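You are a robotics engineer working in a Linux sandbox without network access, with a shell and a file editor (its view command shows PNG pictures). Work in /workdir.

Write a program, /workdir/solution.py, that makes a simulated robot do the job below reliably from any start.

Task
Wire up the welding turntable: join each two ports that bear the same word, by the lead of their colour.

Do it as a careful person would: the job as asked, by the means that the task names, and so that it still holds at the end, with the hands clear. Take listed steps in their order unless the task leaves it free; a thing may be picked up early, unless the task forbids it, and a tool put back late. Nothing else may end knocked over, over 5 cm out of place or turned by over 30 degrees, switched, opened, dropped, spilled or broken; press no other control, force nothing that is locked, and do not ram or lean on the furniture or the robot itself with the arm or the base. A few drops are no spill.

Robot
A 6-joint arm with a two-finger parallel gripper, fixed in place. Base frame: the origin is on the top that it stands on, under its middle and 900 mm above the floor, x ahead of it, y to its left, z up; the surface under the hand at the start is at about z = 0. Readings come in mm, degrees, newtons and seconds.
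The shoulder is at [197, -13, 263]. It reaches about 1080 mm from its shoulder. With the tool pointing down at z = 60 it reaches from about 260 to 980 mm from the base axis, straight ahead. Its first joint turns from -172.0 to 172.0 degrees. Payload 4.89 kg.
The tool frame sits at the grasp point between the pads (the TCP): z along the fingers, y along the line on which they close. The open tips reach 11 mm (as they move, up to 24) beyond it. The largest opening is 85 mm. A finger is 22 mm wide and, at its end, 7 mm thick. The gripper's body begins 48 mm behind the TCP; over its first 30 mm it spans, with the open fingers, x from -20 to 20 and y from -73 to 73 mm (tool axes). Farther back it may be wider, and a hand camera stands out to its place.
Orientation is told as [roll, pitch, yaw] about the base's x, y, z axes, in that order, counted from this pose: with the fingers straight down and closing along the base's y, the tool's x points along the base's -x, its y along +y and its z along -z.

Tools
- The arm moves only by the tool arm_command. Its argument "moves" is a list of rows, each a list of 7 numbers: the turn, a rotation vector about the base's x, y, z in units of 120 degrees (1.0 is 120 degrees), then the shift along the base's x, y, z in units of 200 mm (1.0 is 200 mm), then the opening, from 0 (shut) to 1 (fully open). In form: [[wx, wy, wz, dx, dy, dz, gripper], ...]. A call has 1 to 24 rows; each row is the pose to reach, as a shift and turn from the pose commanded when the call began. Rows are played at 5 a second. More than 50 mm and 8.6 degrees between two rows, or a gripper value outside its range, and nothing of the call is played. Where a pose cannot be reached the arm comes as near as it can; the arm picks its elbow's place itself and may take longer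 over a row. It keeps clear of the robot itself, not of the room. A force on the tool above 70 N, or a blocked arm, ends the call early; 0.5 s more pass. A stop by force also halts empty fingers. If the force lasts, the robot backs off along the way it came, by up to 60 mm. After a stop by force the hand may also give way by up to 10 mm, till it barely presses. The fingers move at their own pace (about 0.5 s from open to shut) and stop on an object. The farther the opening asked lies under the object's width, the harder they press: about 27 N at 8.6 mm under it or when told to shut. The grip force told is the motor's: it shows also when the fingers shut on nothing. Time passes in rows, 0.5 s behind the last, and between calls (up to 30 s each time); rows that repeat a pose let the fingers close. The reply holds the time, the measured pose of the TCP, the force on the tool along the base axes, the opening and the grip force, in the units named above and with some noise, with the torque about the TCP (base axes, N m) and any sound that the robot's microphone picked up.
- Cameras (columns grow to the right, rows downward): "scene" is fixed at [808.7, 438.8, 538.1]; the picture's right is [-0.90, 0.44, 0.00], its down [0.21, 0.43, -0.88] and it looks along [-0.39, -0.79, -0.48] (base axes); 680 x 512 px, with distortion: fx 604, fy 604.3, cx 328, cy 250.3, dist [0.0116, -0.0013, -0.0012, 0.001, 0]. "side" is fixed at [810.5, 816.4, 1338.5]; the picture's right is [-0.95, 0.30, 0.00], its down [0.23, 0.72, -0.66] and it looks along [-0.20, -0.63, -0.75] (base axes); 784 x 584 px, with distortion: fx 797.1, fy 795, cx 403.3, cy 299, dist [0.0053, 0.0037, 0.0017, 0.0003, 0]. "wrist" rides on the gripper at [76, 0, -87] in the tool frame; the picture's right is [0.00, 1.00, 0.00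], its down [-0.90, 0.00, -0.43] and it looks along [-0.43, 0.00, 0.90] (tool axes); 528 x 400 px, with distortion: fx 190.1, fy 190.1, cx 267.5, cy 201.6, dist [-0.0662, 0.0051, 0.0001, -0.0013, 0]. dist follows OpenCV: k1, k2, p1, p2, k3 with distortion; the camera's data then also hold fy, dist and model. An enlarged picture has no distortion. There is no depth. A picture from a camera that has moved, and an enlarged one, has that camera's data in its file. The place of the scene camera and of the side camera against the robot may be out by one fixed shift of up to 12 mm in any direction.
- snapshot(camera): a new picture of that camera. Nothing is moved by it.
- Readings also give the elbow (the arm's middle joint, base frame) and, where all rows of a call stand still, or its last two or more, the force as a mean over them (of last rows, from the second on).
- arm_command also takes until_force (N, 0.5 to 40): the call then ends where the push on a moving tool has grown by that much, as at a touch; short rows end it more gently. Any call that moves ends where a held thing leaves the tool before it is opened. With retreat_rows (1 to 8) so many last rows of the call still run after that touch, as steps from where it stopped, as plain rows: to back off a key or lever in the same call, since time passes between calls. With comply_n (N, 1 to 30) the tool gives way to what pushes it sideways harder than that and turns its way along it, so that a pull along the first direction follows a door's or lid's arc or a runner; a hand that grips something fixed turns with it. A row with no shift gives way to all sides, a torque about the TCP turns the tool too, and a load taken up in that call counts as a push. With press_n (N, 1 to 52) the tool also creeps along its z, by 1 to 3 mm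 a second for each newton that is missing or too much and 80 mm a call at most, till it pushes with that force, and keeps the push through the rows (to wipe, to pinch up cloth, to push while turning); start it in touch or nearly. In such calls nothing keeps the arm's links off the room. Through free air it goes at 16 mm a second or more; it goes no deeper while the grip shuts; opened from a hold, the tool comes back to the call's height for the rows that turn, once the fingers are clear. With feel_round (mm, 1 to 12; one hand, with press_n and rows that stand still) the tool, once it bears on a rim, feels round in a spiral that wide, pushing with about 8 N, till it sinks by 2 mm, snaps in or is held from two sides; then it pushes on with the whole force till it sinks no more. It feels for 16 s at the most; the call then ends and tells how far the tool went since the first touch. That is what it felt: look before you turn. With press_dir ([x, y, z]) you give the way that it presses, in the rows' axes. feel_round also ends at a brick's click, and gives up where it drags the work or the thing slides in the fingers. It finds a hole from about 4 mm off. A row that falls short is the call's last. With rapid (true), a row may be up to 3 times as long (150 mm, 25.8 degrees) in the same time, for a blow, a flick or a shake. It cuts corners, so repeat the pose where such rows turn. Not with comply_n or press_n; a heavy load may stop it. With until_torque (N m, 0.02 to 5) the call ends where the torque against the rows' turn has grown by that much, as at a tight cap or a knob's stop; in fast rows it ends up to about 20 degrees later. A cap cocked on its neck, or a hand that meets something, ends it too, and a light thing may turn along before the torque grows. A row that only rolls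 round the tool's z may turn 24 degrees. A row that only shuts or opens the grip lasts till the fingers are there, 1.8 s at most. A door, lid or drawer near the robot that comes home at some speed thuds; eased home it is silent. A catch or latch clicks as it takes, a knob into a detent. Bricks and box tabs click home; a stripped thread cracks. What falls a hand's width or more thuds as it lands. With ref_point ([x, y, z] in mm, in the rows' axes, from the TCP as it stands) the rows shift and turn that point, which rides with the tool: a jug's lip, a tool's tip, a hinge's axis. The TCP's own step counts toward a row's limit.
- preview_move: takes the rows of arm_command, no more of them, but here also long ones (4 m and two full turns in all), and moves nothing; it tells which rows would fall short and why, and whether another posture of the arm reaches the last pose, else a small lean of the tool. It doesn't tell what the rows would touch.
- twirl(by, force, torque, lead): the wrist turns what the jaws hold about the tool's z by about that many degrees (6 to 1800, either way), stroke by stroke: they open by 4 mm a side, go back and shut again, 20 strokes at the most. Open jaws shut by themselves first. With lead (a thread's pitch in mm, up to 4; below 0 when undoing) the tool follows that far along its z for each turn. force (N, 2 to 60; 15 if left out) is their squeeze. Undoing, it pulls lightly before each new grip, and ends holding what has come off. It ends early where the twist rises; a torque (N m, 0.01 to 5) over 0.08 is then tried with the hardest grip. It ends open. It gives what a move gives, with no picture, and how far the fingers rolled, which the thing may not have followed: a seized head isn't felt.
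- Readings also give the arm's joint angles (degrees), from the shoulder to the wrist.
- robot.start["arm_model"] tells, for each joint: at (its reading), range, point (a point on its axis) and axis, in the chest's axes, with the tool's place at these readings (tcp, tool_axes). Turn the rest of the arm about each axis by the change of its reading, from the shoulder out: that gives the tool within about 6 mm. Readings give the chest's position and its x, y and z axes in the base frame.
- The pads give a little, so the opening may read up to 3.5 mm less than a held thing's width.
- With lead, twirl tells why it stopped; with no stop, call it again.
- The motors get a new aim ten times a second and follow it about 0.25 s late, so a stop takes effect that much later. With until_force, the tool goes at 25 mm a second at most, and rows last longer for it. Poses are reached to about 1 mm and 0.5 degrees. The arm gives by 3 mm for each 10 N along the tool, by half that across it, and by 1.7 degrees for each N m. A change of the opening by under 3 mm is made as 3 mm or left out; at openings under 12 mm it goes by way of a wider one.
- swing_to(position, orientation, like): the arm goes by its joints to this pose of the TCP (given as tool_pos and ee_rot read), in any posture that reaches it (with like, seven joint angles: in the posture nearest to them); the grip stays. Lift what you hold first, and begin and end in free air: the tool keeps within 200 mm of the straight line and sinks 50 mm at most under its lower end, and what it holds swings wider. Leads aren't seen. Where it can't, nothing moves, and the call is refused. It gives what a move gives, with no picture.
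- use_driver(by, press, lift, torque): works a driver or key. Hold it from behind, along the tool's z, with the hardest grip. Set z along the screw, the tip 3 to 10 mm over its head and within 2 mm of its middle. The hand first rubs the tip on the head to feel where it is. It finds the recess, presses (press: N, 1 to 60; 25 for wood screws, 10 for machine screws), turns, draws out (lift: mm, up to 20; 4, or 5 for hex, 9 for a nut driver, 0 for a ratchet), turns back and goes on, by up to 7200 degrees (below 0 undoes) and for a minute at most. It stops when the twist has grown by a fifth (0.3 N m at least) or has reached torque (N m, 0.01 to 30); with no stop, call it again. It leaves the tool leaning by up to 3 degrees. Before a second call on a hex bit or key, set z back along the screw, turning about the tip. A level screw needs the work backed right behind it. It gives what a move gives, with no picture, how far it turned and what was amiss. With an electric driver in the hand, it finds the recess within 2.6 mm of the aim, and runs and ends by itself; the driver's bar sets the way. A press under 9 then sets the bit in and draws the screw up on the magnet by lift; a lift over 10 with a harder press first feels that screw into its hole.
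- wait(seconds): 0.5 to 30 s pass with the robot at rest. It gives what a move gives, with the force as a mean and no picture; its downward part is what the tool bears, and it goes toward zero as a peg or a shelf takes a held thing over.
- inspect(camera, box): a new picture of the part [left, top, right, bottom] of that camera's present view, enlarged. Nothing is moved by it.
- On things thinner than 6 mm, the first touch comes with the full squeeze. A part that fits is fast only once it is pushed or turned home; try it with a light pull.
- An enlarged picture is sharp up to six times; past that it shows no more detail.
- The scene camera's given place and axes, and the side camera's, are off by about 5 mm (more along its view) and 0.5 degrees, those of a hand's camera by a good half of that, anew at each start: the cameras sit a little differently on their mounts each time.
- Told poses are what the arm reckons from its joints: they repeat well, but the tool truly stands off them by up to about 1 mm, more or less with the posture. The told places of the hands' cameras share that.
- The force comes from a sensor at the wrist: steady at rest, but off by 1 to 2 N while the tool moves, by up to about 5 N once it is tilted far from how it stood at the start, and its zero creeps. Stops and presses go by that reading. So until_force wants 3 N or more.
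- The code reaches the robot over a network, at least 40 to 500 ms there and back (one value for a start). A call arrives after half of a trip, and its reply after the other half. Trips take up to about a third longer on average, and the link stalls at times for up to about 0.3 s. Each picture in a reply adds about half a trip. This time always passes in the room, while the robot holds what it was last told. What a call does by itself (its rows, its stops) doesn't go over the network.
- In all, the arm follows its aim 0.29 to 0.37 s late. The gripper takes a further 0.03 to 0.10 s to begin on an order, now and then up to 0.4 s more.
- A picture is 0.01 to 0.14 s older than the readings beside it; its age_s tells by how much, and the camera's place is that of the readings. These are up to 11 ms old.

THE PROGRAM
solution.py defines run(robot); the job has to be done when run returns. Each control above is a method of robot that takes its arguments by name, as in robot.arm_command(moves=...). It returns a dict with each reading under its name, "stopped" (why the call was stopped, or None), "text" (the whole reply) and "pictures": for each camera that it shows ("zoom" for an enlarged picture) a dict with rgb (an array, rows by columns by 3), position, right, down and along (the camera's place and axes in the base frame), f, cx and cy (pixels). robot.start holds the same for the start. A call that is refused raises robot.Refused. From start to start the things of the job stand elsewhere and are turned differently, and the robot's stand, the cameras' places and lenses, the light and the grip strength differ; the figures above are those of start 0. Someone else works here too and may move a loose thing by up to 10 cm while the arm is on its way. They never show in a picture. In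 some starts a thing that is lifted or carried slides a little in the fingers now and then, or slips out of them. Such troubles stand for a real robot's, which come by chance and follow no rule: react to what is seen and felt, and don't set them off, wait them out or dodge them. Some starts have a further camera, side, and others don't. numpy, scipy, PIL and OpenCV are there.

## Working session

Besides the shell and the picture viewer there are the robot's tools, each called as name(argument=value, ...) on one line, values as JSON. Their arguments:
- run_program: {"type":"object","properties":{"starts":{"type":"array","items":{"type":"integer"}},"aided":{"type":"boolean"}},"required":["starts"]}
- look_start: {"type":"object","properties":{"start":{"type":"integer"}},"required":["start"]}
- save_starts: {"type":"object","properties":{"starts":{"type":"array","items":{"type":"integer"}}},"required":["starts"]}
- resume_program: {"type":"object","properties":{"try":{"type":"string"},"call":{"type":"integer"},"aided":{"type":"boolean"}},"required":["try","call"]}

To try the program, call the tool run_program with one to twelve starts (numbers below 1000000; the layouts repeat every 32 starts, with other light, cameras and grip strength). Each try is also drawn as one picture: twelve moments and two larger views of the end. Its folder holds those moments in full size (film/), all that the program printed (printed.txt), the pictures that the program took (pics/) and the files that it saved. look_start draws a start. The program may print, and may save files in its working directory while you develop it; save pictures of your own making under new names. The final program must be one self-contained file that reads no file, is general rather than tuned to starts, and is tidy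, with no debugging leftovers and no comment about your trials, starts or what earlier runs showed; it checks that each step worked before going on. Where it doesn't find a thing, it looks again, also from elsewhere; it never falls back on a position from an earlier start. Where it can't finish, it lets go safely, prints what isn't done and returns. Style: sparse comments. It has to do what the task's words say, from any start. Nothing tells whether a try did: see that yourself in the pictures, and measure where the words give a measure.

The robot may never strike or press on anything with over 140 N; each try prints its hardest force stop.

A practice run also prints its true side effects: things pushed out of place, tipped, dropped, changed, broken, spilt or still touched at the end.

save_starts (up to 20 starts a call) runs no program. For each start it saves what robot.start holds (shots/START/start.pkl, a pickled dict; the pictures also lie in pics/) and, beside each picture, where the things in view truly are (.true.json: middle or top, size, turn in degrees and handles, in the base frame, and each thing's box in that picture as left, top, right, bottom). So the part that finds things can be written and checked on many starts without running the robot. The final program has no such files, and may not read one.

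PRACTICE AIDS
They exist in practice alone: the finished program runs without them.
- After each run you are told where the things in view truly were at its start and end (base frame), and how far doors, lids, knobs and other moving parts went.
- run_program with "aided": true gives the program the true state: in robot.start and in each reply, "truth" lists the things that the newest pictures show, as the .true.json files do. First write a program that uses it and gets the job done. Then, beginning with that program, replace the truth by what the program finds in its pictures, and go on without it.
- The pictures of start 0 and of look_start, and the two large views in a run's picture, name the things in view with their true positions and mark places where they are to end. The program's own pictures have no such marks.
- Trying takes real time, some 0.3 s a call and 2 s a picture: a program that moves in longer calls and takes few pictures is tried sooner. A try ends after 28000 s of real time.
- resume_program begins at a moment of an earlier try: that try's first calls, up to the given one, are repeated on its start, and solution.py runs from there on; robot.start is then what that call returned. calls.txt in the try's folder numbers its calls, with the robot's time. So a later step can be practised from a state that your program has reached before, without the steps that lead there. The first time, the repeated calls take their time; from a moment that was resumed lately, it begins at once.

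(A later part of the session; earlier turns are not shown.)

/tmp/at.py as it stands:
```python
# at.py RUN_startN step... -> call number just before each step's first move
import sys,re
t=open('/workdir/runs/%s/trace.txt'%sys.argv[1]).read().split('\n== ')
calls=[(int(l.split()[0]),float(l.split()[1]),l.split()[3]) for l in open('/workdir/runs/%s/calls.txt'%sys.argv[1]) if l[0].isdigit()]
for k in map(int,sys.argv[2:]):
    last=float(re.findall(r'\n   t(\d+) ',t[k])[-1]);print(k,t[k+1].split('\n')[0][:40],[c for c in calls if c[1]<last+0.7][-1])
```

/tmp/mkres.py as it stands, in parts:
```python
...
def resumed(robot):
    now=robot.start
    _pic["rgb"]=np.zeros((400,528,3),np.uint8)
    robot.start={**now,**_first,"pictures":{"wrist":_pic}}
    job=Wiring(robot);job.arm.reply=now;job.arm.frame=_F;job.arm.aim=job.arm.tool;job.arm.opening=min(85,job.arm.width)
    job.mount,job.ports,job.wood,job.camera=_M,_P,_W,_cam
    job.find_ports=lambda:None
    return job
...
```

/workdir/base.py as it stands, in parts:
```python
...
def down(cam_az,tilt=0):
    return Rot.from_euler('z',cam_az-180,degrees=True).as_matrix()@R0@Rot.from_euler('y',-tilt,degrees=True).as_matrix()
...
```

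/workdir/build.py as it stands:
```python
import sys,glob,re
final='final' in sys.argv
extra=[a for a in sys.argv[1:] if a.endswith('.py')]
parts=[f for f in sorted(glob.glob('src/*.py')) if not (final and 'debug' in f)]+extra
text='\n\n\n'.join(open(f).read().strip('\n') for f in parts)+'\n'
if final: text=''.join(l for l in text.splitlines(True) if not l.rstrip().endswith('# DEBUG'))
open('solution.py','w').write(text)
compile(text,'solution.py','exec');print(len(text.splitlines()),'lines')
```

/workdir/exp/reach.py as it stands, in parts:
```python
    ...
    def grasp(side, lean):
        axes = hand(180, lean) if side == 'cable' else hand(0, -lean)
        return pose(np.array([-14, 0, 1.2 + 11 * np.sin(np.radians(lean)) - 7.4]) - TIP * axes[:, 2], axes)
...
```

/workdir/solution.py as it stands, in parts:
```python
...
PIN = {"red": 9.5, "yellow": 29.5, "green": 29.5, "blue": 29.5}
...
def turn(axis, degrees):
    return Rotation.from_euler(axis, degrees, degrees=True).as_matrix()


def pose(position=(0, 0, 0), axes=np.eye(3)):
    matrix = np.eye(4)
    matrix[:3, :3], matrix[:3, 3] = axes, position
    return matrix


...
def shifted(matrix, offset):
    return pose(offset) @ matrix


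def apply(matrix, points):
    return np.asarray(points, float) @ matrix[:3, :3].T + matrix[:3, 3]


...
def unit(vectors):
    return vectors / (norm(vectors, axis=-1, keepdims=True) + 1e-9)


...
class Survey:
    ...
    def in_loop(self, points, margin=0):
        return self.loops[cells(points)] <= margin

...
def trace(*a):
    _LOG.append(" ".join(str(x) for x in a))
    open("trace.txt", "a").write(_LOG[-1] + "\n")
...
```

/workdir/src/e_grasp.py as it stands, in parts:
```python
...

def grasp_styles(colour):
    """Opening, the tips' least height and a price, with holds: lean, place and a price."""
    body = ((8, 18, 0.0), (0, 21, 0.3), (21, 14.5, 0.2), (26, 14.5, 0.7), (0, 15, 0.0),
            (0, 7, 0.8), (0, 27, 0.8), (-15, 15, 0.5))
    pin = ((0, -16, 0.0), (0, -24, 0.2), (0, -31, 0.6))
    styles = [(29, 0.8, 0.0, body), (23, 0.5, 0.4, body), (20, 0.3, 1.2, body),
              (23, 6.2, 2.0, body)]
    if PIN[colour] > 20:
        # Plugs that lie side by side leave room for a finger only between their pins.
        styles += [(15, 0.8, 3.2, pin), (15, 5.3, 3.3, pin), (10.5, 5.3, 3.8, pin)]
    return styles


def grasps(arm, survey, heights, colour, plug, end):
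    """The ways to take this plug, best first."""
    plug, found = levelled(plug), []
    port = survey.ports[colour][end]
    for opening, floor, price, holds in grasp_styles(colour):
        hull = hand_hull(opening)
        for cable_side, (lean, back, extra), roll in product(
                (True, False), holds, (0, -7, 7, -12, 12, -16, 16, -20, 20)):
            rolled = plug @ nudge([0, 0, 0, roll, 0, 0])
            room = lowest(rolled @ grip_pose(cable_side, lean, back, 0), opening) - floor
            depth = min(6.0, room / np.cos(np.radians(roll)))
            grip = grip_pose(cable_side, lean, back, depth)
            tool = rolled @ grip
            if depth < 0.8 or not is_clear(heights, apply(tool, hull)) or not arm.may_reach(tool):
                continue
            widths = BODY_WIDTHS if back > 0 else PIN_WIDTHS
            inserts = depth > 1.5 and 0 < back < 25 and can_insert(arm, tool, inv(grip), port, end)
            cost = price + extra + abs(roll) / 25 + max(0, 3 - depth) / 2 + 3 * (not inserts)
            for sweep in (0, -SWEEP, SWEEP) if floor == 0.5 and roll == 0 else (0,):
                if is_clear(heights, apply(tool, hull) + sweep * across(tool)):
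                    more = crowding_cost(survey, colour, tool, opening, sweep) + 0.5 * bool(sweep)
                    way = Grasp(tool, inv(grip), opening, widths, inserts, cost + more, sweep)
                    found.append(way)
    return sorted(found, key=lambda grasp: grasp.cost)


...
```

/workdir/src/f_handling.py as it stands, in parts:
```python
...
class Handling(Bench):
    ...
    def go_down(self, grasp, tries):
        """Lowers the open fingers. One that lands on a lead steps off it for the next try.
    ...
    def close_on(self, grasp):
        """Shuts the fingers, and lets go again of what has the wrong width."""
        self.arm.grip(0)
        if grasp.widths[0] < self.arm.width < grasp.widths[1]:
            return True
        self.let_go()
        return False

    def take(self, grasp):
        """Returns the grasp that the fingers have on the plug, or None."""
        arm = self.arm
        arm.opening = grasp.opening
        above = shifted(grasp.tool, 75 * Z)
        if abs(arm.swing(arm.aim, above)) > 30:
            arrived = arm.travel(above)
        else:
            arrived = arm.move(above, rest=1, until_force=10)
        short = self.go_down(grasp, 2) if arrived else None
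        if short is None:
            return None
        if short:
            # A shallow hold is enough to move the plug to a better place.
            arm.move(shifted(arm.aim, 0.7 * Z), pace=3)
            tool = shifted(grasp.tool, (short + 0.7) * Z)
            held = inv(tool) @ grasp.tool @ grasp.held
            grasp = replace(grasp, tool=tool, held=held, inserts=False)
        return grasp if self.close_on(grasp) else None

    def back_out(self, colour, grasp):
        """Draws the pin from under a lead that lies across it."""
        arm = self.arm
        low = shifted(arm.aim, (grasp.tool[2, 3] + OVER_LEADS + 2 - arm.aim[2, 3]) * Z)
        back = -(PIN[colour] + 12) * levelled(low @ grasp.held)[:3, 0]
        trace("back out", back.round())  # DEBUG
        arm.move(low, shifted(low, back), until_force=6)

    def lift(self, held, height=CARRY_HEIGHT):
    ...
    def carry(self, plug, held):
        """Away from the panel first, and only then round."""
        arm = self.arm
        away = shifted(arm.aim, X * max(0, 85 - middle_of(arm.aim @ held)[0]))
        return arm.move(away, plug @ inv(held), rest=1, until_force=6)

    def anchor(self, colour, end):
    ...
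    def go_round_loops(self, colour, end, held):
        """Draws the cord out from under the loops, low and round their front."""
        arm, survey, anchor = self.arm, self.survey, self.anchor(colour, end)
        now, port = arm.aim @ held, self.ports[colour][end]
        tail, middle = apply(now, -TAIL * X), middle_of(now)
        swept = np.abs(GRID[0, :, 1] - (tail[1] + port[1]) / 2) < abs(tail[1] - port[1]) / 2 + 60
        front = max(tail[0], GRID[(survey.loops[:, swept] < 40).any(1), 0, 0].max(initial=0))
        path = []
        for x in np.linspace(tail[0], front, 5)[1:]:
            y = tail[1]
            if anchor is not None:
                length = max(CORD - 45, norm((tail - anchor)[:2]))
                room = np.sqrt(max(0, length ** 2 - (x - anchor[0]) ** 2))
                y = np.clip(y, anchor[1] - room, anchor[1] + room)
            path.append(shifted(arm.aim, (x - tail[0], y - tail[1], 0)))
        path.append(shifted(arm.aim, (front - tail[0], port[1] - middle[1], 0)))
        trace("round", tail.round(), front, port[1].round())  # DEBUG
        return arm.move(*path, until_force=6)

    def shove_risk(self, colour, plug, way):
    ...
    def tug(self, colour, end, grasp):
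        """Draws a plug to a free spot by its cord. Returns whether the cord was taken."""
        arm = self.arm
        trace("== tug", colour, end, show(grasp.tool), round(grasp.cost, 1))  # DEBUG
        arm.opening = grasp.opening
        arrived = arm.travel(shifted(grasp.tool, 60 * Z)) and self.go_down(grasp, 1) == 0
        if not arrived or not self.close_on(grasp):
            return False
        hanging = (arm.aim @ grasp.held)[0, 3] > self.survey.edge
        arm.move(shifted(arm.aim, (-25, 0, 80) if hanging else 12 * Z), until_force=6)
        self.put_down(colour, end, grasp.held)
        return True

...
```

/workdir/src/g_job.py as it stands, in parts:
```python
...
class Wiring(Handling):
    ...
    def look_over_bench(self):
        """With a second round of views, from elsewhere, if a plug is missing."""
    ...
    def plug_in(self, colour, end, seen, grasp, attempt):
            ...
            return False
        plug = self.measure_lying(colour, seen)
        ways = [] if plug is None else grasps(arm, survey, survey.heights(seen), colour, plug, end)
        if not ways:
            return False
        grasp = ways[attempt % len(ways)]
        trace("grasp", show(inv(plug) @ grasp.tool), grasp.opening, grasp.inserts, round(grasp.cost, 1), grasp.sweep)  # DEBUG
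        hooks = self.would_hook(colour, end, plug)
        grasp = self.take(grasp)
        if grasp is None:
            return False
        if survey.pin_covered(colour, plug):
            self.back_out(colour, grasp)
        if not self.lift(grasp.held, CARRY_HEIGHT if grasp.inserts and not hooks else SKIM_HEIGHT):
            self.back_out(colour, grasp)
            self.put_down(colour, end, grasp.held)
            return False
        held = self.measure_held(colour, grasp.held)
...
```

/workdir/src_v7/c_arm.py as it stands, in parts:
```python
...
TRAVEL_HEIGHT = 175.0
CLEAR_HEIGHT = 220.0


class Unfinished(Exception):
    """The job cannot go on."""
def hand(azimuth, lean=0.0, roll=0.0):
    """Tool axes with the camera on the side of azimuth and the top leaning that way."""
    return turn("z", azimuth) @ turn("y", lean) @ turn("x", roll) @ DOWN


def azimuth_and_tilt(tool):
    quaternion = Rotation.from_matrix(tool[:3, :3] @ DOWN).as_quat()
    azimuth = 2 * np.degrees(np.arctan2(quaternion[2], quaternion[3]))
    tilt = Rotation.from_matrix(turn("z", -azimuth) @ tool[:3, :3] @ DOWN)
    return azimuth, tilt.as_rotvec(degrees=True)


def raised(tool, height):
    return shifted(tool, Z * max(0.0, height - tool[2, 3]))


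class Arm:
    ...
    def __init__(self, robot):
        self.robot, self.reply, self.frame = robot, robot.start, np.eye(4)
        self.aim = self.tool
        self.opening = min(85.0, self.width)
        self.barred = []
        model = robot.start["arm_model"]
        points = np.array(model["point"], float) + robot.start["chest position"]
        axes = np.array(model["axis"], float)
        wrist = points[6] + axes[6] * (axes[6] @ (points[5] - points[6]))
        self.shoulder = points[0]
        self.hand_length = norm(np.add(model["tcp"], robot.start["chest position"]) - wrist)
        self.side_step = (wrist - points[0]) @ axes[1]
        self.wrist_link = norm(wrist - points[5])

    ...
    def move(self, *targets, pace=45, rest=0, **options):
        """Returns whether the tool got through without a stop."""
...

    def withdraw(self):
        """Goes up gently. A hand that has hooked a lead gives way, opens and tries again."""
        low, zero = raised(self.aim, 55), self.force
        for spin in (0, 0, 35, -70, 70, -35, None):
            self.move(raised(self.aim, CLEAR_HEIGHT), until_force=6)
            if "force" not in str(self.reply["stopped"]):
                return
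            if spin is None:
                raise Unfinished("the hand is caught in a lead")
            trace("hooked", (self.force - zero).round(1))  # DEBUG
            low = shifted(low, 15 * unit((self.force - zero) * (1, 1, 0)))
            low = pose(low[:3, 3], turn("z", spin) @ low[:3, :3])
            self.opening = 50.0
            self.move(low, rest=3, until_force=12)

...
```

View /workdir/pics/m.jpg

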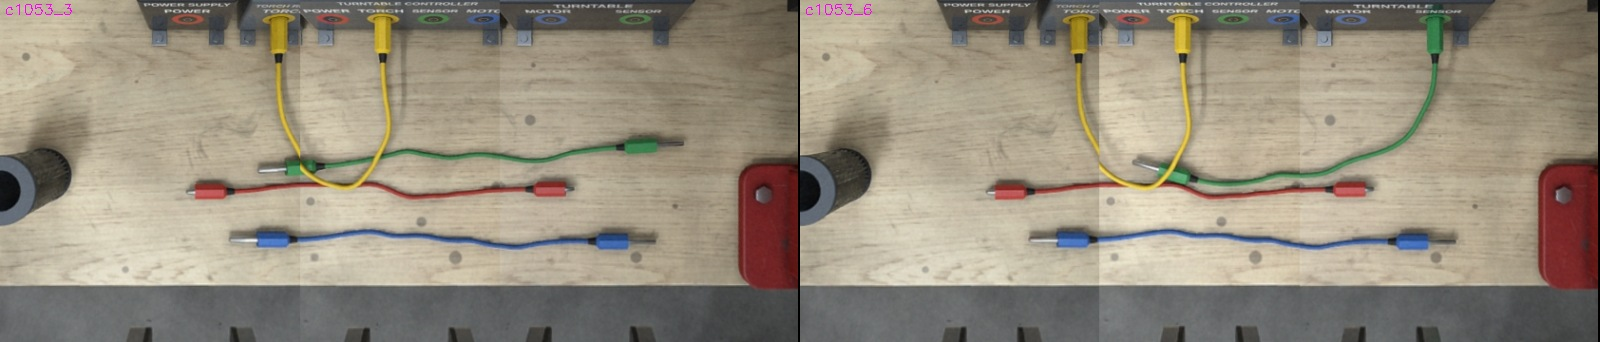

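```bash
cd /workdir; grep -n "robot's body\|out of reach" runs/03[0-4]_start*/trace.txt | cut -c1-330 | head -20; echo; grep -n -B6 -A6 "put down" runs/032_start1096/trace.txt | cut -c1-300 | sed -n 1,60p; grep -c hooked runs/0[23]*_start*/trace.txt | grep -v ':0'
```

```text
runs/030_start1042/trace.txt:141:   t223 [ 53.7 291.2 175. ] az-96 [-20.  -0.] err [ 13.  -11.1  11.1] F [ 0.3  0.7 -0.6] T [-0.09  0.07  0.03] w 19.8 j7 -127  ["out of reach, approached as far as the arm can: row 14 (row 14: the arm would meet the robot's body; short by "]
runs/030_start1042/trace.txt:143:   t228 [ 53.7 291.2 175. ] az-96 [-20.  -0.] err [ 5.  -8.8 -0.9] F [ 0.1  1.  -0.7] T [-0.15  0.04  0.06] w 19.8 j7 -134  ["out of reach, approached as far as the arm can: row 8 (row 8: the arm would meet the robot's body; short by 10"]
runs/030_start1042/trace.txt:187:   t288 [ 69.8 322.1 175. ] az-96 [-20.  -0.] err [ 33.6 -41.6  31.5] F [-0.1  1.2 -0.5] T [-0.15 -0.    0.05] w 14.8 j7 -110  ["out of reach, approached as far as the arm can: row 11 (row 11: the arm would meet the robot's body; short by "]
runs/030_start1042/trace.txt:189:   t293 [ 69.8 322.1 175. ] az-96 [-20.  -0.] err [  8.1 -19.7   0.1] F [-0.8  1.1 -0.4] T [-0.15 -0.08  0.04] w 14.8 j7 -128  ["out of reach, approached as far as the arm can: row 8 (row 8: the arm would meet the robot's body; short by 22"]
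runs/032_start1096/trace.txt:296:   t469 [120.1 158.7 220. ] az108 [-0. 20.] err [  -0.     0.3 -167.9] F [0.1 0.1 0.5] T [ 0.02  0.02 -0.05] w 25.6 j7 6 {'until_force': 6} ["out of reach, approached as far as the arm can: row 1 (row 1: the arm would meet the robot's body; short by 13"]
runs/032_start1096/trace.txt:297:   t470 [120.1 159.  220. ] az108 [ 0. 20.] err [   0.     0.  -167.9] F [-0.   0.3  0.4] T [-0.01  0.01 -0.05] w 25.6 j7 6 {'until_force': 6} ["out of reach, approached as far as the arm can: row 1 (row 1: the arm would meet the robot's body; short by 42"]
runs/032_start1096/trace.txt:298:   t471 [176.5 190.  273.3] az-180 [0. 0.] err [ -56.4  -31.1 -220.3] F [-0.2  0.5  0.7] T [-0.02 -0.02 -0.04] w 25.6 j7 6  ["out of reach, approached as far as the arm can: row 1 (row 1: the arm would meet the robot's body; short by 17"]

107-blocked 3.7 [-0.04  0.12  0.01] [13.   3.9  0. ]
108-   t177 [ 95.7 140.9  30.2] az105 [-0. -8.] err [ 0.   0.  -0.4] F [ 0.5 -0.6  1.5] T [0.1  0.09 0.05] w 23.0 j7 2  
109-   t179 [ 95.7 140.9  30.2] az105 [-0. -8.] err [ 0.   0.  -0.4] F [ 0.7 -0.2  0.1] T [0.05 0.09 0.04] w 14.8 j7 2  
110-   t181 [ 95.7 140.9  48.8] az105 [ 0. -8.] err [ 0.1  0.  -0.2] F [ 0.4 -0.5 -0.8] T [0.07 0.06 0.01] w 14.8 j7 2 {'until_force': 6} 
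111-   fits [0.55 0.21 0.2  0.87]
112-held [-2.1  0.   0.3] [-0.2  0.   0.2] 0.87
113:put down [90.  24.5 26.2] [ 0.  0. 75.]
114-   t188 [85.   5.9 48.8] az75 [ 0. -8.] err [-0.3 -0.3 -0.7] F [ 0.3 -0.3 -0.3] T [0.09 0.1  0.04] w 14.8 j7 24 {'until_force': 6} 
115-   t190 [84.9  5.9 30.2] az75 [ 0. -8.] err [-0.1 -0.4 -0.2] F [-0.3 -0.4  0.1] T [ 0.11 -0.01  0.04] w 14.8 j7 24 {'until_force': 6} 
116-   t191 [84.9  5.9 30.2] az75 [ 0. -8.] err [-0.1 -0.5 -0.3] F [ 0.  -0.4 -0.1] T [0.1  0.01 0.04] w 25.6 j7 24  
117-   t200 [ 84.9   5.8 220. ] az75 [ 0. -8.] err [ 0.5 -0.1  0.1] F [ 0.4 -1.1 -0.6] T [0.17 0.05 0.02] w 25.6 j7 24 {'until_force': 6} 
118-   t204 [176.5 190.  273.3] az-180 [0. 0.] err [ 0.1  0.2 -0.3] F [ 0.  -1.1 -0.1] T [0.16 0.   0.01] w 25.6 j7 -56  
119-   t206 [176.5   0.  273.3] az-180 [0. 0.] err [-0.1 -0.5 -0.6] F [-0.   0.2 -0.4] T [-0.03  0.01  0.01] w 25.6 j7 -68  
--
231-== tug green 0 [120.1  31.5  24.6] [180.    0.  106.8] 3.0
232-   t348 [120.1  31.5 175. ] az107 [0. 0.] err [-0.1  0.3  0.3] F [ 0.2 -0.7  0.6] T [0.12 0.02 0.  ] w 16.6 j7 -0  
233-   t353 [120.1  31.5  84.6] az107 [0. 0.] err [ 0.2  0.6 -0.1] F [-0.5 -0.3  1. ] T [ 0.06 -0.08  0.03] w 16.6 j7 -0 {'until_force': 10} 
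234-   t356 [120.1  31.5  24.6] az107 [0. 0.] err [0.  0.2 0.1] F [-0.3 -0.3  1. ] T [ 0.07 -0.04  0.01] w 16.6 j7 -0 {'until_force': 6} 
235-   t358 [120.1  31.6  24.6] az107 [0. 0.] err [ 0.   0.1 -0. ] F [-0.3 -0.   0.7] T [ 0.04 -0.04  0.01] w 3.2 j7 -0  
236-   t359 [120.1  31.6  36.6] az107 [0. 0.] err [-0.5  0.2  0.1] F [0. 0. 0.] T [0.03 0.01 0.  ] w 3.2 j7 -0 {'until_force': 6} 
237:put down [105.   59.8  19.4] [  0.   0. -75.]
238-   t367 [ 78.1 168.2  36.6] az104 [0. 0.] err [-0.3 -0.1  0.1] F [ 0.6 -0.5  0.7] T [0.06 0.05 0.01] w 3.2 j7 2 {'until_force': 6} 
239-   t368 [ 78.  168.2  24.9] az104 [0. 0.] err [-0.1  0.  -0.3] F [-0.3 -0.3  0.6] T [ 0.02 -0.07 -0.01] w 3.2 j7 2 {'until_force': 6} 
240-   t370 [ 78.  168.2  24.9] az104 [0. 0.] err [-0.1  0.  -0.4] F [-0.2 -0.4  0.6] T [ 0.05 -0.05  0.01] w 26.3 j7 2  
241-   t378 [ 78.  168.2 220. ] az104 [0. 0.] err [-0.2  0.3 -0.3] F [-0.1 -0.3  0.3] T [ 0.07 -0.03 -0.02] w 26.3 j7 2 {'until_force': 6} 
242-   t381 [176.5 190.  273.3] az-180 [0. 0.] err [0.  0.1 0.4] F [-0.7 -0.3  0.5] T [ 0.06 -0.12  0.02] w 26.3 j7 -56  
243-   t383 [176.5   0.  273.3] az-180 [0. 0.] err [-0.1 -0.1  0.2] F [-0.8 -0.  -0.5] T [ 0.03 -0.11  0.01] w 26.3 j7 -68  
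--
258-== tug green 0 [70.8 44.2 24.6] [180.    0.   65.9] 0.7
259-   t396 [ 70.8  44.2 175. ] az66 [0. 0.] err [ 0.5 -0.1 -0.1] F [ 0.6 -0.5  0.2] T [0.1  0.06 0.01] w 17.3 j7 34  
260-   t401 [70.8 44.2 84.6] az66 [0. 0.] err [0.4 0.4 0.1] F [0.6 0.  1.1] T [0.05 0.07 0.02] w 17.3 j7 34 {'until_force': 10} 
261-   t404 [70.8 44.2 24.6] az66 [0. 0.] err [ 0.5 -0.1  0.8] F [-0.2  0.1  1. ] T [ 0.01 -0.03  0.01] w 17.3 j7 34 {'until_force': 6} 
262-   t406 [71.  44.2 24.8] az66 [0. 0.] err [ 0.4 -0.1 -0.3] F [-0.4  0.1  1.4] T [ 0.03 -0.03  0.02] w 3.2 j7 34  
263-   t407 [71.  44.2 36.7] az66 [0. 0.] err [-0.   0.3 -0.3] F [-0.3 -0.  -1.1] T [ 0.04 -0.05 -0.01] w 3.2 j7 34 {'until_force': 6} 
264:put down [ 90.  101.4  19.5] [  0.   0. -90.]
265-   t415 [ 91.9 155.5  36.7] az92 [0. 0.] err [-0.3 -0.2  0.2] F [ 0.2 -1.2 -0.1] T [0.17 0.   0.  ] w 3.2 j7 16 {'until_force': 6} 
266-   t416 [ 91.8 155.5  24.9] az92 [0. 0.] err [-0.1  0.2  0.3] F [-0.2  0.2  0.1] T [-0.02 -0.02  0.02] w 3.2 j7 16 {'until_force': 6} 
267-   t418 [ 91.8 155.5  24.9] az92 [0. 0.] err [-0.2  0.2  0.2] F [-0.1  0.1  0.3] T [-0.02 -0.01  0.01] w 26.3 j7 16  
268-   t426 [ 91.8 155.5 220. ] az92 [0. 0.] err [-0.3 -0.   0. ] F [-0.6 -0.4  0. ] T [ 0.08 -0.08 -0.02] w 26.3 j7 16 {'until_force': 6} 
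269-   t430 [176.5 190.  273.3] az-180 [0. 0.] err [-0.5  0.1 -0.3] F [-0.1 -0.3  0.1] T [ 0.06 -0.04 -0.01] w 26.3 j7 -56  
270-   t432 [176.5   0.  273.3] az-180 [0. 0.] err [-0.1 -0.3 -0.3] F [-0.2  0.5  0.7] T [-0.03 -0.03  0.  ] w 26.3 j7 -68  
--
286-   t445 [ 55.4  59.8 175. ] az59 [ 0. 20.] err [-0.2  0.   0.2] F [-0.3 -0.1  0.9] T [ 0.09 -0.06 -0.02] w 17.3 j7 46  
287-   t446 [ 55.4  59.8 175. ] az59 [ 0. 20.] err [-0.  -0.1  0.1] F [-0.2 -0.   0.9] T [ 0.07 -0.06 -0.01] w 17.3 j7 46  
288-   t450 [55.4 59.8 86.9] az59 [-0. 20.] err [-0.   0.5 -0.1] F [-0.4 -0.   0.9] T [ 0.06 -0.09  0.01] w 17.3 j7 46 {'until_force': 10} 
289-   t454 [55.4 59.8 26.9] az59 [-0. 20.] err [-0.   0.1  0.3] F [0.1 0.3 1.5] T [ 0.05 -0.02  0.  ] w 17.3 j7 46 {'until_force': 6} 
290-   t455 [55.4 59.9 27. ] az59 [-0. 20.] err [-0.1  0.2  0.2] F [-0.   0.1  1.6] T [ 0.07 -0.03  0.  ] w 3.6 j7 46  
291-   t457 [55.3 59.9 39. ] az59 [-0. 20.] err [ 0.   0.2 -0.6] F [-0.4  0.2  0.6] T [ 0.05 -0.08 -0.01] w 3.6 j7 46 {'until_force': 6} 
292:put down [135.   99.6  19.5] [  0.   0. -75.]
293-   t464 [119.8 158.9  39. ] az108 [-0. 20.] err [ 0.4 -0.2  0.2] F [-0.4 -0.8  1.1] T [ 0.16 -0.05  0.01] w 3.6 j7 6 {'until_force': 6} 
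294-   t466 [119.9 158.8  27.2] az108 [-0. 20.] err [ 0.4 -0.2 -0.2] F [-0.   0.4  1.7] T [ 0.    0.   -0.02] w 3.6 j7 6 {'until_force': 6} 
295-   t468 [119.9 158.8  27.2] az108 [-0. 20.] err [ 0.5 -0.3 -0.2] F [-0.6  0.7  1.5] T [-0.04 -0.07  0.01] w 25.6 j7 6  
296-   t469 [120.1 158.7 220. ] az108 [-0. 20.] err [  -0.     0.3 -167.9] F [0.1 0.1 0.5] T [ 0.02  0.02 -0.05] w 25.6 j7 6 {'until_force': 6} ["out of reach, approached as far as the arm can: row 1 (row 1: the arm would meet the robot's body; short by 13"]
297-   t470 [120.1 159.  220. ] az108 [ 0. 20.] err [   0.     0.  -167.9] F [-0.   0.3  0.4] T [-0.01  0.01 -0.05] w 25.6 j7 6 {'until_force': 6} ["out of reach, approached as far as the arm can: row 1 (row 1: the arm would meet the robot's body; short by 42"]
298-   t471 [176.5 190.  273.3] az-180 [0. 0.] err [ -56.4  -31.1 -220.3] F [-0.2  0.5  0.7] T [-0.02 -0.02 -0.04] w 25.6 j7 6  ["out of reach, approached as far as the arm can: row 1 (row 1: the arm would meet the robot's body; short by 17"]
--
485-== tug green 0 [114.3  41.9  24.6] [-180.    0.  -96.] 0.1
486-   t761 [114.3  41.9 175. ] az-96 [0. 0.] err [ 0.1  0.3 -0.2] F [ 0.3 -0.7  1.1] T [0.13 0.02 0.04] w 16.6 j7 -158  
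487-   t766 [114.3  41.9  84.6] az-96 [0. 0.] err [0.1 0.1 0.2] F [-0.   0.5  1.5] T [-0.03 -0.    0.04] w 16.6 j7 -158 {'until_force': 10} 
488-   t769 [114.3  41.9  24.6] az-96 [0. 0.] err [ 0.2 -0.  -0.1] F [-0.1 -0.   0.9] T [ 0.02 -0.01  0.04] w 16.6 j7 -158 {'until_force': 6} 
runs/020_start67/trace.txt:1
runs/034_start1053/trace.txt:6
```

```bash
cd /workdir; python3 /tmp/at.py 034_start1053 4 8; grep -n "" runs/034_start1053/calls.txt | sed -n 212,232p | cut -c1-140; cat sb.sh
```

```text
4 tug green 0 [159.5  -6.8  24.6] [-180.   (145, 355.4, 'inspect')
8 take green 0 (175, 478.5, 'inspect')
#!/bin/bash
# sb.sh run start... : compact account of each step
python3 - "$@" <<'P'
import sys,re
for s in sys.argv[2:]:
  t=open('/workdir/runs/%s_start%s/trace.txt'%(sys.argv[1],s)).read()
  out=[]
  for k,b in enumerate(t.split('\n== ')[1:]):
    L=b.split('\n');w=L[0].split();o=[]
    num=lambda l:[float(x) for x in re.findall(r'-?\d+\.?\d*',l)]
    if w[0]=='tug': n=num(L[0]);o.append('@%.0f,%.0f c%.0f'%(n[1],n[2],n[-1]))
    for l in L[1:]:
        n=num(l)
        if l.startswith('lying'): o.append('@%.0f,%.0f/%.0f'%(n[0],n[1],n[5])+(' poor%.2f'%n[6] if n[6]<.6 else ''))
        elif l.startswith('grasp'): o+=['c%.0f'%n[7]] if n[7]>=2.5 else []
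        elif l.startswith('held'): o+=['held?%.2f'%n[6]] if n[6]<.6 else []
        elif l.startswith('back out'): o.append('back')
        elif l.startswith('hooked'): o.append('HOOKED')
        elif l.startswith('blocked'): o.append('blk')
        elif l.startswith('round'): o.append('round%.0f'%n[3])
        elif l.startswith('put down'): o.append('put%.0f,%.0f'%(n[0],n[1]))
        elif l.startswith('pushed'): o+=[] if 'True' in l else ['nosnap']
        elif l.startswith('   t'):
            if 'out of reach' in l: o.append('REACH')
            if 'thud' in l: o.append('THUD')
            if "'heard: pop" in l or ', pop' in l: o.append('POP')
            if 'passed its limit' in l: o.append('FORCE')
            elif 'held thing l' in l: o.append('LOST')
            elif 'stopped in row' in l: o.append('stop(%.0f,%.0f,%.0f)'%tuple(n[1:4]))
    out.append('%d:%s %s'%(k,' '.join([w[0],w[1][0]+w[2]] if w[0]!='roll' else w[:1]).replace('take ',''),' '.join(o)))
  seats=[(l.split()[1][0]+l.split()[2],[float(x) for x in re.findall(r'-?\d+\.?\d*',l)]) for l in t.split('\n') if l.startswith('seat')]
  print('#',s,' | '.join(x.strip() for x in out));print('   seats',' '.join('%s:%.1f/%.0f/%.2f'%(k,-n[1],n[6],n[7]) for k,n in seats))
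P
```

```bash
cd /workdir; sed -n 298,304p runs/032_start1096/trace.txt | cut -c1-300; python3 /tmp/at.py 032_start1096 6; grep -B8 -A6 hooked runs/020_start67/trace.txt | cut -c1-200; sed -n 60,80p src/a_vision.py
```

```text
   t471 [176.5 190.  273.3] az-180 [0. 0.] err [ -56.4  -31.1 -220.3] F [-0.2  0.5  0.7] T [-0.02 -0.02 -0.04] w 25.6 j7 6  ["out of reach, approached as far as the arm can: row 1 (row 1: the arm would meet the robot's body; short by 17"]
   t476 [200.   0. 175.] az-180 [0. 0.] err [ 0.1 -0.   0.1] F [ 0.4 -0.3  0.1] T [0.07 0.04 0.01] w 25.6 j7 -66  
   t478 [176.5 190.  273.3] az-180 [0. 0.] err [-0.3  0.6 -0. ] F [ 0.6 -0.5  0.5] T [0.12 0.06 0.01] w 25.6 j7 -56  
   t480 [176.5   0.  273.3] az-180 [0. 0.] err [-0.2 -0.4 -0.2] F [-0.2  0.2  0.4] T [ 0.   -0.01  0.01] w 25.6 j7 -68  
   t482 [ 176.5 -230.   273.3] az-180 [0. 0.] err [0.  0.  0.5] F [-0.1 -0.1  0. ] T [ 0.03 -0.01  0.01] w 25.6 j7 -75  
   gap yellow -144.0 1.34 0.0 0
   gap yellow -24.0 1.32 -1.25 0
6 tug green 0 [55.4 59.8 26.9] [180.   20. (182, 434.1, 'inspect')
   t807 [137.   52.5 220. ] az96 [  0. -21.] err [  -2.1    0.2 -130.3] F [-3.4  0.7 -2.7] T [ 0.05 -0.01 -0.05] w 26.7 j7 4 {'until_force': 6} ['stopped in row 1: the force on the tool changed by as 
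hooked [-2.6 -0.1 -0.9]
   t810 [122.   52.1  68.1] az96 [  0. -21.] err [ 2.  -0.   0.3] F [-0.3  0.  -0.4] T [ 0.04 -0.06 -0.01] w 49.9 j7 3 {'until_force': 12} 
   t817 [122.5  52.1 220. ] az96 [  0. -21.] err [1.3 0.1 0.3] F [-0.3 -0.1 -0.9] T [ 0.08 -0.08 -0.03] w 49.9 j7 3 {'until_force': 6} 
def heading(matrix):
    return np.degrees(np.arctan2(matrix[1, 0], matrix[0, 0]))


def wrap(degrees):
    return (degrees + 180) % 360 - 180


def unit(vectors):
    return vectors / (norm(vectors, axis=-1, keepdims=True) + 1e-9)


def lattice(*axes):
    return np.array(list(product(*axes)), float)


def disc(radius):
    size = 2 * int(round(radius)) + 1
    return cv2.getStructuringElement(cv2.MORPH_ELLIPSE, (size, size))
```

```bash
cd /workdir; cp -r src src_v8; python3 - <<'P'
import re
def sub(f,a,b):
    t=open(f).read(); assert t.count(a)==1,(f,a,t.count(a)); open(f,'w').write(t.replace(a,b))
f='src/c_arm.py'
sub(f,"CLEAR_HEIGHT = 220.0\n","CLEAR_HEIGHT = 220.0\nHUB = np.array([200.0, 0.0, TRAVEL_HEIGHT])\n")
sub(f,"        self.barred = []\n","        self.barred, self.idle_force = [], np.zeros(3)\n")
t=open(f).read()
t=t[:t.index("    def withdraw(self):")]+'''    def slack(self):
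        """A step that eases the level pull of a lead on the hand."""
        pull = (self.force - self.idle_force) * (1, 1, 0)
        return unit(pull) * np.clip(7 * (norm(pull) - 1), 0, 22)

    def pull(self, *targets):
        """Moves gently, and gives way again if a lead holds the hand back."""
        if self.move(*targets, rest=1, until_force=6):
            return True
        self.move(shifted(self.aim, self.slack()), until_force=10)
        return False

    def rise(self):
        """Straight up or, where the robot's body is in the way, upright and past it."""
        self.move(raised(self.aim, CLEAR_HEIGHT), until_force=6)
        place = self.aim[:3, 3]
        if "out of reach" in self.reply["text"] and place[2] < TRAVEL_HEIGHT:
            aside = place + 40 * unit((HUB - place) * (1, 1, 0))
            upright = pose(aside, hand(azimuth_and_tilt(self.aim)[0]))
            self.move(raised(upright, CLEAR_HEIGHT), until_force=6)
        return "force" not in str(self.reply["stopped"])

    def withdraw(self):
        """Goes up gently. A hand that has hooked a lead gives way, opens and tries again."""
        low = raised(self.aim, 55)
        for spin, opening in ((0, 50), (0, 50), (35, 50), (-70, 50), (70, 26), (-35, 26), (0, 75)):
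            if self.rise():
                return
            trace("hooked", (self.force - self.idle_force).round(1))  # DEBUG
            low = pose(low[:3, 3] + self.slack(), turn("z", spin) @ low[:3, :3])
            self.opening = opening
            self.move(low, rest=3, until_force=12)
        if not self.rise():
            raise Unfinished("the hand is caught in a lead")

    def travel(self, target):
        """Goes up, across (if need be by the middle of the bench) and gently down."""
        over = raised(target, TRAVEL_HEIGHT)
        if self.aim[2, 3] < TRAVEL_HEIGHT - 1:
            self.withdraw()
        if not self.move(over, rest=1):
            self.move(pose(HUB, self.aim[:3, :3]), pose(HUB, over[:3, :3]))
            if not self.move(over, rest=1):
                self.barred.append(target)
                return False
        self.idle_force = self.force
        return target[2, 3] >= TRAVEL_HEIGHT or self.move(target, rest=1, until_force=10)
'''
open(f,'w').write(t)
f='src/f_handling.py'
sub(f,"    def take(self, grasp):\n","    def take(self, grasp, tries):\n")
sub(f,"self.go_down(grasp, 2) if arrived","self.go_down(grasp, tries) if arrived")
sub(f,"        arm.move(low, shifted(low, back), until_force=6)\n","        arm.pull(low, shifted(low, back))\n")
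sub(f,"        return arm.move(away, plug @ inv(held), rest=1, until_force=6)\n","        return arm.pull(away, plug @ inv(held))\n")
sub(f,"        return arm.move(*path, until_force=6)\n","        return arm.pull(*path)\n")
sub(f,'''        arrived = arm.travel(shifted(grasp.tool, 60 * Z)) and self.go_down(grasp, 1) == 0
        if not arrived or not self.close_on(grasp):
            return False
''','''        grasp = self.take(grasp, 1) if arm.travel(shifted(grasp.tool, 75 * Z)) else None
        if grasp is None:
            return False
''')
sub('src/g_job.py',"grasp = self.take(grasp)\n","grasp = self.take(grasp, 2)\n")
f='src/e_grasp.py'
sub(f,"def grasp_styles(colour):","def grasp_styles(by_pin):")
sub(f,"    if PIN[colour] > 20:\n","    if by_pin:\n")
sub(f,'''    for opening, floor, price, holds in grasp_styles(colour):
''','''    by_pin = PIN[colour] > 20 and not survey.in_loop(apply(plug, 20 * X), 15)
    for opening, floor, price, holds in grasp_styles(by_pin):
''')
P
python3 /tmp/mkres.py 034_start1053 /tmp/body_go.py; python3 -c "import ast;ast.parse(open('solution.py').read())"; head -5 runs/034_start1053/calls.txt; grep -n "^\s*\(18[0-9]\|19[0-9]\) " runs/034_start1053/calls.txt | cut -c1-120
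```

```text
1661 lines
1 5.2 s arm_command
2 6.4 s arm_command
3 6.6 s snapshot
4 8.9 s arm_command
5 11.7 s arm_command
180:180 500.1 s arm_command
181:181 501.8 s arm_command
182:182 504.6 s arm_command
183:183 506.0 s arm_command
184:184 509.0 s arm_command
185:185 510.6 s arm_command
186:186 513.5 s arm_command
187:187 516.3 s arm_command
188:188 518.5 s arm_command
189:189 521.3 s arm_command
190:190 524.4 s arm_command
191:191 526.6 s arm_command
192:192 529.2 s arm_command
193:193 531.6 s arm_command
194:194 533.4 s arm_command
195:195 535.2 s arm_command
196:196 538.1 s arm_command
197:197 540.5 s arm_command
198:198 542.4 s arm_command
199:199 544.2 s arm_command
```

resume_program(try="034_start1053", call=186)

```text
start 1053: the program ran to its end; ended at 915 s after 177 calls; force stops 0; side effects: none; picture: runs/035_start1053/film.png
truly, at the start (base frame, mm): red lead middle [544.0, 298.0, 3.0]; red plug middle [723.0, 299.0, 7.0], turned -90.0 degrees; red plug middle [365.0, 296.0, 7.0], turned -90.0 degrees; yellow lead middle [389.0, 170.0, 3.0]; yellow plug middle [578.0, 168.0, 7.0], turned -91.0 degrees; yellow plug middle [200.0, 173.0, 7.0], turned -91.0 degrees; blue lead middle [478.0, 351.0, 3.0]; blue plug middle [667.0, 349.0, 7.0], turned -90.0 degrees; blue plug middle [289.0, 352.0, 7.0], turned -90.0 degrees; green lead middle [449.0, 262.0, 3.0]; green plug middle [637.0, 274.0, 7.0], turned -86.0 degrees; green plug middle [260.0, 250.0, 7.0], turned -86.0 degrees; hammer middle [400.0, -120.0, 16.0], turned 0.0 degrees
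truly, at the end (base frame, mm): red lead middle [661.0, 235.0, 28.0]; red plug middle [746.0, 144.0, 40.0], turned -179.0 degrees; red plug middle [586.0, 144.0, 40.0], turned 0.0 degrees; yellow lead middle [581.0, 236.0, 26.0]; yellow plug middle [659.0, 134.0, 40.0], turned -179.0 degrees; yellow plug middle [538.0, 134.0, 40.0], turned 0.0 degrees; blue lead middle [396.0, 240.0, 28.0]; blue plug middle [442.0, 134.0, 40.0], turned 180.0 degrees; blue plug middle [360.0, 134.0, 40.0], turned 1.0 degrees; green lead middle [381.0, 225.0, 28.0]; green plug middle [490.0, 134.0, 40.0], turned -180.0 degrees; green plug middle [280.0, 134.0, 40.0], turned 1.0 degrees; vice jaw middle [80.0, 390.0, 70.0], slid to 0.0 (shut 0.0, open 80.0); vice screw bar middle [80.0, 465.0, 46.0], turned to -0.0 degrees (shut 0.0, open 200.0); right workbench drawer middle [321.0, 205.0, -122.0], slid to 0.0 (shut 0.0, open 415.0)
truly, parts that move: right workbench drawer slides from 0 (shut) to 415 (open) mm: 0 at the start, 0 to 0 on the way, 0 at the end; left workbench drawer slides from 0 (shut) to 415 (open) mm: 0 at the start, 0 to 0 on the way, 0 at the end; vice jaw slides from 0 (shut) to 80 (open) mm: 0 at the start, 0 to 0 on the way, 0 at the end; vice screw bar turns from 0 (shut) to 200 (open) degrees: -0 at the start, -0 to -0 on the way, -0 at the end
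[] {}
```

resume_program(try="034_start1053", call=145)

```text
start 1053: the program ran to its end; ended at 781 s after 187 calls; force stops 0; side effects: none; picture: runs/036_start1053/film.png
truly, at the start (base frame, mm): red lead middle [544.0, 298.0, 3.0]; red plug middle [723.0, 299.0, 7.0], turned -90.0 degrees; red plug middle [365.0, 296.0, 7.0], turned -90.0 degrees; yellow lead middle [389.0, 170.0, 3.0]; yellow plug middle [578.0, 168.0, 7.0], turned -91.0 degrees; yellow plug middle [200.0, 173.0, 7.0], turned -91.0 degrees; blue lead middle [478.0, 351.0, 3.0]; blue plug middle [667.0, 349.0, 7.0], turned -90.0 degrees; blue plug middle [289.0, 352.0, 7.0], turned -90.0 degrees; green lead middle [449.0, 262.0, 3.0]; green plug middle [637.0, 274.0, 7.0], turned -86.0 degrees; green plug middle [260.0, 250.0, 7.0], turned -86.0 degrees; hammer middle [400.0, -120.0, 16.0], turned 0.0 degrees
truly, at the end (base frame, mm): red lead middle [660.0, 234.0, 27.0]; red plug middle [746.0, 144.0, 40.0], turned -179.0 degrees; red plug middle [586.0, 144.0, 39.0], turned 6.0 degrees; yellow lead middle [592.0, 238.0, 24.0]; yellow plug middle [659.0, 134.0, 40.0], turned -180.0 degrees; yellow plug middle [538.0, 134.0, 40.0], turned 0.0 degrees; blue lead middle [396.0, 240.0, 28.0]; blue plug middle [442.0, 134.0, 40.0], turned 179.0 degrees; blue plug middle [360.0, 134.0, 40.0], turned 1.0 degrees; green lead middle [380.0, 225.0, 28.0]; green plug middle [490.0, 134.0, 40.0], turned -180.0 degrees; green plug middle [280.0, 134.0, 40.0], turned 1.0 degrees; vice jaw middle [80.0, 390.0, 70.0], slid to 0.0 (shut 0.0, open 80.0); vice screw bar middle [80.0, 465.0, 46.0], turned to -0.0 degrees (shut 0.0, open 200.0); right workbench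 drawer middle [321.0, 205.0, -122.0], slid to 0.0 (shut 0.0, open 415.0)
truly, parts that move: right workbench drawer slides from 0 (shut) to 415 (open) mm: 0 at the start, 0 to 0 on the way, 0 at the end; left workbench drawer slides from 0 (shut) to 415 (open) mm: 0 at the start, 0 to 0 on the way, 0 at the end; vice jaw slides from 0 (shut) to 80 (open) mm: 0 at the start, 0 to 0 on the way, 0 at the end; vice screw bar turns from 0 (shut) to 200 (open) degrees: -0 at the start, -0 to -0 on the way, -0 at the end
[] {'g0': 1}
```

```bash
cd /workdir; head -8 runs/035_start1053/trace.txt | cut -c1-200; ./sb.sh 035 1053; ./sb.sh 036 1053; grep -A12 "== tug" runs/036_start1053/trace.txt | cut -c1-200 | head -20; cat > /tmp/body_rise.py <<'P'
def run(robot):
    job = resumed(robot)
    job.arm.withdraw()
    job.look_over_bench()
P
grep -n "^\(19[0-9]\|20[0-9]\) " runs/032_start1096/calls.txt | head -12; python3 /tmp/mkres.py 032_start1096 /tmp/body_rise.py
```

```text
   t516 [143.4 -26.3 220. ] az77 [0. 0.] err [   1.5    2.  -155.1] F [-4.3 -3.9 -0.7] T [0.17 0.1  0.05] w 26.8 j7 29 {'until_force': 6} ['stopped in row 2: the force on the tool changed by as much a
hooked [-4.3 -3.9 -0.7]
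   t519 [127.1 -41.1  55. ] az77 [0. 0.] err [ 1.4  1.  -0.2] F [ 0.1 -0.8  0.4] T [0.12 0.04 0.03] w 49.2 j7 26 {'until_force': 12} 
   t526 [127.5 -40.9 220. ] az77 [0. 0.] err [0.8 0.6 0.5] F [ 0.6 -0.5  0.7] T [ 0.08  0.1  -0.01] w 49.2 j7 26 {'until_force': 6} 
   t530 [ 176.2 -229.8  273.4] az-180 [0. 0.] err [1.6 0.5 0.1] F [ 0.6 -0.5  0.5] T [0.06 0.1  0.  ] w 49.2 j7 -76  
   t532 [176.2   0.2 273.4] az-180 [0. 0.] err [1.1 0.3 0. ] F [ 0.6 -1.2  0.4] T [0.14 0.09 0.  ] w 49.2 j7 -70  
   t535 [176.2 190.2 273.4] az-180 [0. 0.] err [0.5 0.5 0.4] F [ 0.3 -0.6  1. ] T [0.1  0.03 0.02] w 49.2 j7 -60  
   gap yellow -146.0 1.21 -1.25 0
# 1053 0:g0 @152,-9/-110 back | 1:r0 @171,-226/-90 | 2:r1 @187,52/84 | 3:b1 @224,230/90 | 4:b0 @225,-110/-74 round214
   seats r0:-0.2/0/0.84 y0:-0.1/1/0.84 r1:-0.2/-0/0.83 y1:-0.0/0/0.83 g0:-0.3/0/0.84 b0:-0.2/-0/0.84 b1:-0.2/0/0.84 g1:-0.5/-0/0.83
# 1053 0:tug g0 @160,-7 c7 stop(160,-7,25) blk put120,23 | 1:g0 @106,22/-114 | 2:r0 @172,-226/-90 | 3:r1 @186,52/84 | 4:b1 @224,230/90 | 5:b0 @225,-111/-74 round214
   seats r0:-0.3/0/0.84 y0:-0.5/-0/0.82 r1:-0.0/0/0.84 y1:-0.2/-0/0.84 g0:-0.3/0/0.69 b0:-0.0/-0/0.84 b1:-0.3/0/0.84 g1:-0.3/-0/0.83
== tug green 0 [159.5  -6.8  24.6] [-180.    0. -104.] 7.3
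   t372 [159.5  -6.8 175. ] az-104 [0. 0.] err [-0.3 -0.1  0.3] F [ 0.6 -0.2  1. ] T [0.02 0.09 0.02] w 16.8 j7 -148  
   t376 [159.5  -6.8  99.6] az-104 [0. 0.] err [-0.4  0.5 -0.5] F [ 0.7 -0.4  0.2] T [0.04 0.11 0.02] w 16.8 j7 -148 {'until_force': 10} 
   t377 [159.5  -6.8  99.6] az-104 [0. 0.] err [-0.4  0.4 -0.4] F [ 0.4 -0.4  0.3] T [0.05 0.07 0.02] w 16.8 j7 -148 {'until_force': 10} 
   t381 [159.5  -6.8  24.6] az-104 [0. 0.] err [0.6 0.  3.9] F [0.2 0.3 2.4] T [0.04 0.08 0.02] w 16.3 j7 -148 {'until_force': 6} ['stopped in row 3: the force on the tool changed by as much as was as
blocked 3.9 [-0.01  0.01  0.  ] [13.  -2.6 -0. ]
   t382 [160.1  -6.8  29.2] az-104 [ 0. -0.] err [ 0.   0.  -0.5] F [ 0.7 -0.4  1.3] T [0.06 0.12 0.03] w 16.3 j7 -148  
   t384 [160.1  -6.8  29.2] az-104 [ 0. -0.] err [-0.   0.1 -0.6] F [ 0.6 -0.2  0.8] T [0.03 0.1  0.03] w 7.6 j7 -148  
   t385 [160.1  -6.8  41. ] az-104 [ 0. -0.] err [ 0.1  0.2 -0.3] F [ 0.2 -0.2  0.4] T [0.05 0.04 0.  ] w 7.6 j7 -148 {'until_force': 6} 
put down [120.   23.4  19.4] [  0.   0. -90.]
   t391 [120.   69.5  41.2] az-90 [0. 0.] err [-0.1 -0.2 -0.4] F [ 0.8 -0.5  0.4] T [ 0.04  0.09 -0.01] w 7.6 j7 -164 {'until_force': 6} 
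   t392 [120.   69.4  29.5] az-90 [0. 0.] err [-0.2 -0.3  0.2] F [ 1.  -0.7  0.2] T [0.09 0.14 0.01] w 7.6 j7 -164 {'until_force': 6} 
   t394 [120.   69.4  29.5] az-90 [0. 0.] err [-0.2 -0.3  0. ] F [ 0.9 -0.3  0.4] T [0.04 0.15 0.01] w 25.9 j7 -164  
190:190 465.9 s arm_command
191:191 467.6 s arm_command
192:192 469.4 s arm_command
193:193 470.4 s arm_command
194:194 471.4 s arm_command
195:195 475.8 s arm_command
196:196 477.7 s arm_command
197:197 477.9 s inspect
198:198 479.9 s arm_command
199:199 480.0 s inspect
200:200 482.2 s arm_command
201:201 482.3 s inspect
1660 lines
```

resume_program(try="032_start1096", call=191)

```text
start 1096: the program ran to its end; ended at 485 s after 8 calls; force stops 0; side effects: none; picture: runs/037_start1096/film.png
truly, at the start (base frame, mm): red lead middle [345.0, 313.0, 3.0]; red plug middle [523.0, 307.0, 7.0], turned -92.0 degrees; red plug middle [166.0, 318.0, 7.0], turned -92.0 degrees; yellow lead middle [361.0, 197.0, 3.0]; yellow plug middle [546.0, 188.0, 7.0], turned -84.0 degrees; yellow plug middle [176.0, 233.0, 7.0], turned -99.0 degrees; blue lead middle [510.0, 346.0, 3.0]; blue plug middle [699.0, 334.0, 7.0], turned -94.0 degrees; blue plug middle [322.0, 359.0, 7.0], turned -94.0 degrees; green lead middle [451.0, 223.0, 5.0]; green plug middle [638.0, 222.0, 7.0], turned -101.0 degrees; green plug middle [276.0, 163.0, 8.0], turned -68.0 degrees; vice screw bar middle [30.0, 465.0, 46.0], turned to -0.0 degrees (shut 0.0, open 200.0); vice jaw middle [30.0, 390.0, 70.0], slid to 0.0 (shut 0.0, open 80.0)
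truly, at the end (base frame, mm): red lead middle [345.0, 314.0, 3.0]; red plug middle [523.0, 318.0, 7.0], turned -86.0 degrees; red plug middle [166.0, 318.0, 7.0], turned -92.0 degrees; yellow lead middle [523.0, 228.0, 24.0]; yellow plug middle [609.0, 134.0, 40.0], turned -5.0 degrees; yellow plug middle [488.0, 134.0, 40.0], turned 0.0 degrees; blue lead middle [510.0, 346.0, 3.0]; blue plug middle [699.0, 334.0, 7.0], turned -94.0 degrees; blue plug middle [322.0, 359.0, 7.0], turned -94.0 degrees; green lead middle [295.0, 245.0, 13.0]; green plug middle [463.0, 238.0, 8.0], turned -100.0 degrees; green plug middle [230.0, 134.0, 40.0], turned 1.0 degrees; fresh filter middle [850.0, 283.0, 43.0], turned 180.0 degrees; brass wing nut middle [947.0, 133.0, 91.0], turned 180.0 degrees; intake cowl middle [1030.0, 133.0, 162.0], turned 180.0 degrees; extractor housing middle [1030.0, 133.0, 96.0], turned 180.0 degrees
truly, parts that move: vice screw bar turns from 0 (shut) to 200 (open) degrees: -0 at the start, -0 to -0 on the way, -0 at the end; vice jaw slides from 0 (shut) to 80 (open) mm: 0 at the start, 0 to 0 on the way, 0 at the end; right workbench drawer slides from 0 (shut) to 415 (open) mm: 0 at the start, 0 to 0 on the way, 0 at the end; left workbench drawer slides from 0 (shut) to 415 (open) mm: 0 at the start, 0 to 0 on the way, 0 at the end
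```

```bash
cd /workdir; head -5 runs/037_start1096/trace.txt | cut -c1-260; python3 build.py
```

```text
   t469 [120.1 158.6 220. ] az108 [-0. 20.] err [   0.2   -0.1 -167.6] F [0.1 0.3 0.7] T [-0.01  0.02 -0.06] w 25.6 j7 6 {'until_force': 6} ["out of reach, approached as far as the arm can: row 1 (row 1: the arm would meet the robot's body; short by 13"]
   t477 [138.3 122.8 220. ] az108 [0. 0.] err [-0.7  0.5  0.1] F [-0.5  0.4  0.2] T [-0.03 -0.06  0.01] w 25.6 j7 5 {'until_force': 6} 
   t480 [176.5 190.  273.3] az-180 [0. 0.] err [-0.5  0.8 -0.2] F [-0.7 -0.5  0.1] T [ 0.1  -0.1  -0.01] w 25.6 j7 -56  
   t482 [176.5   0.  273.3] az-180 [0. 0.] err [-0.3  0.5 -0.4] F [0.2 0.6 1.3] T [-0.06  0.04  0.02] w 25.6 j7 -68  
   t484 [ 176.5 -230.   273.3] az-180 [0. 0.] err [-0.3 -0.1  0. ] F [-0.7 -0.3  0.8] T [ 0.09 -0.08  0.01] w 25.6 j7 -75  
1644 lines
```

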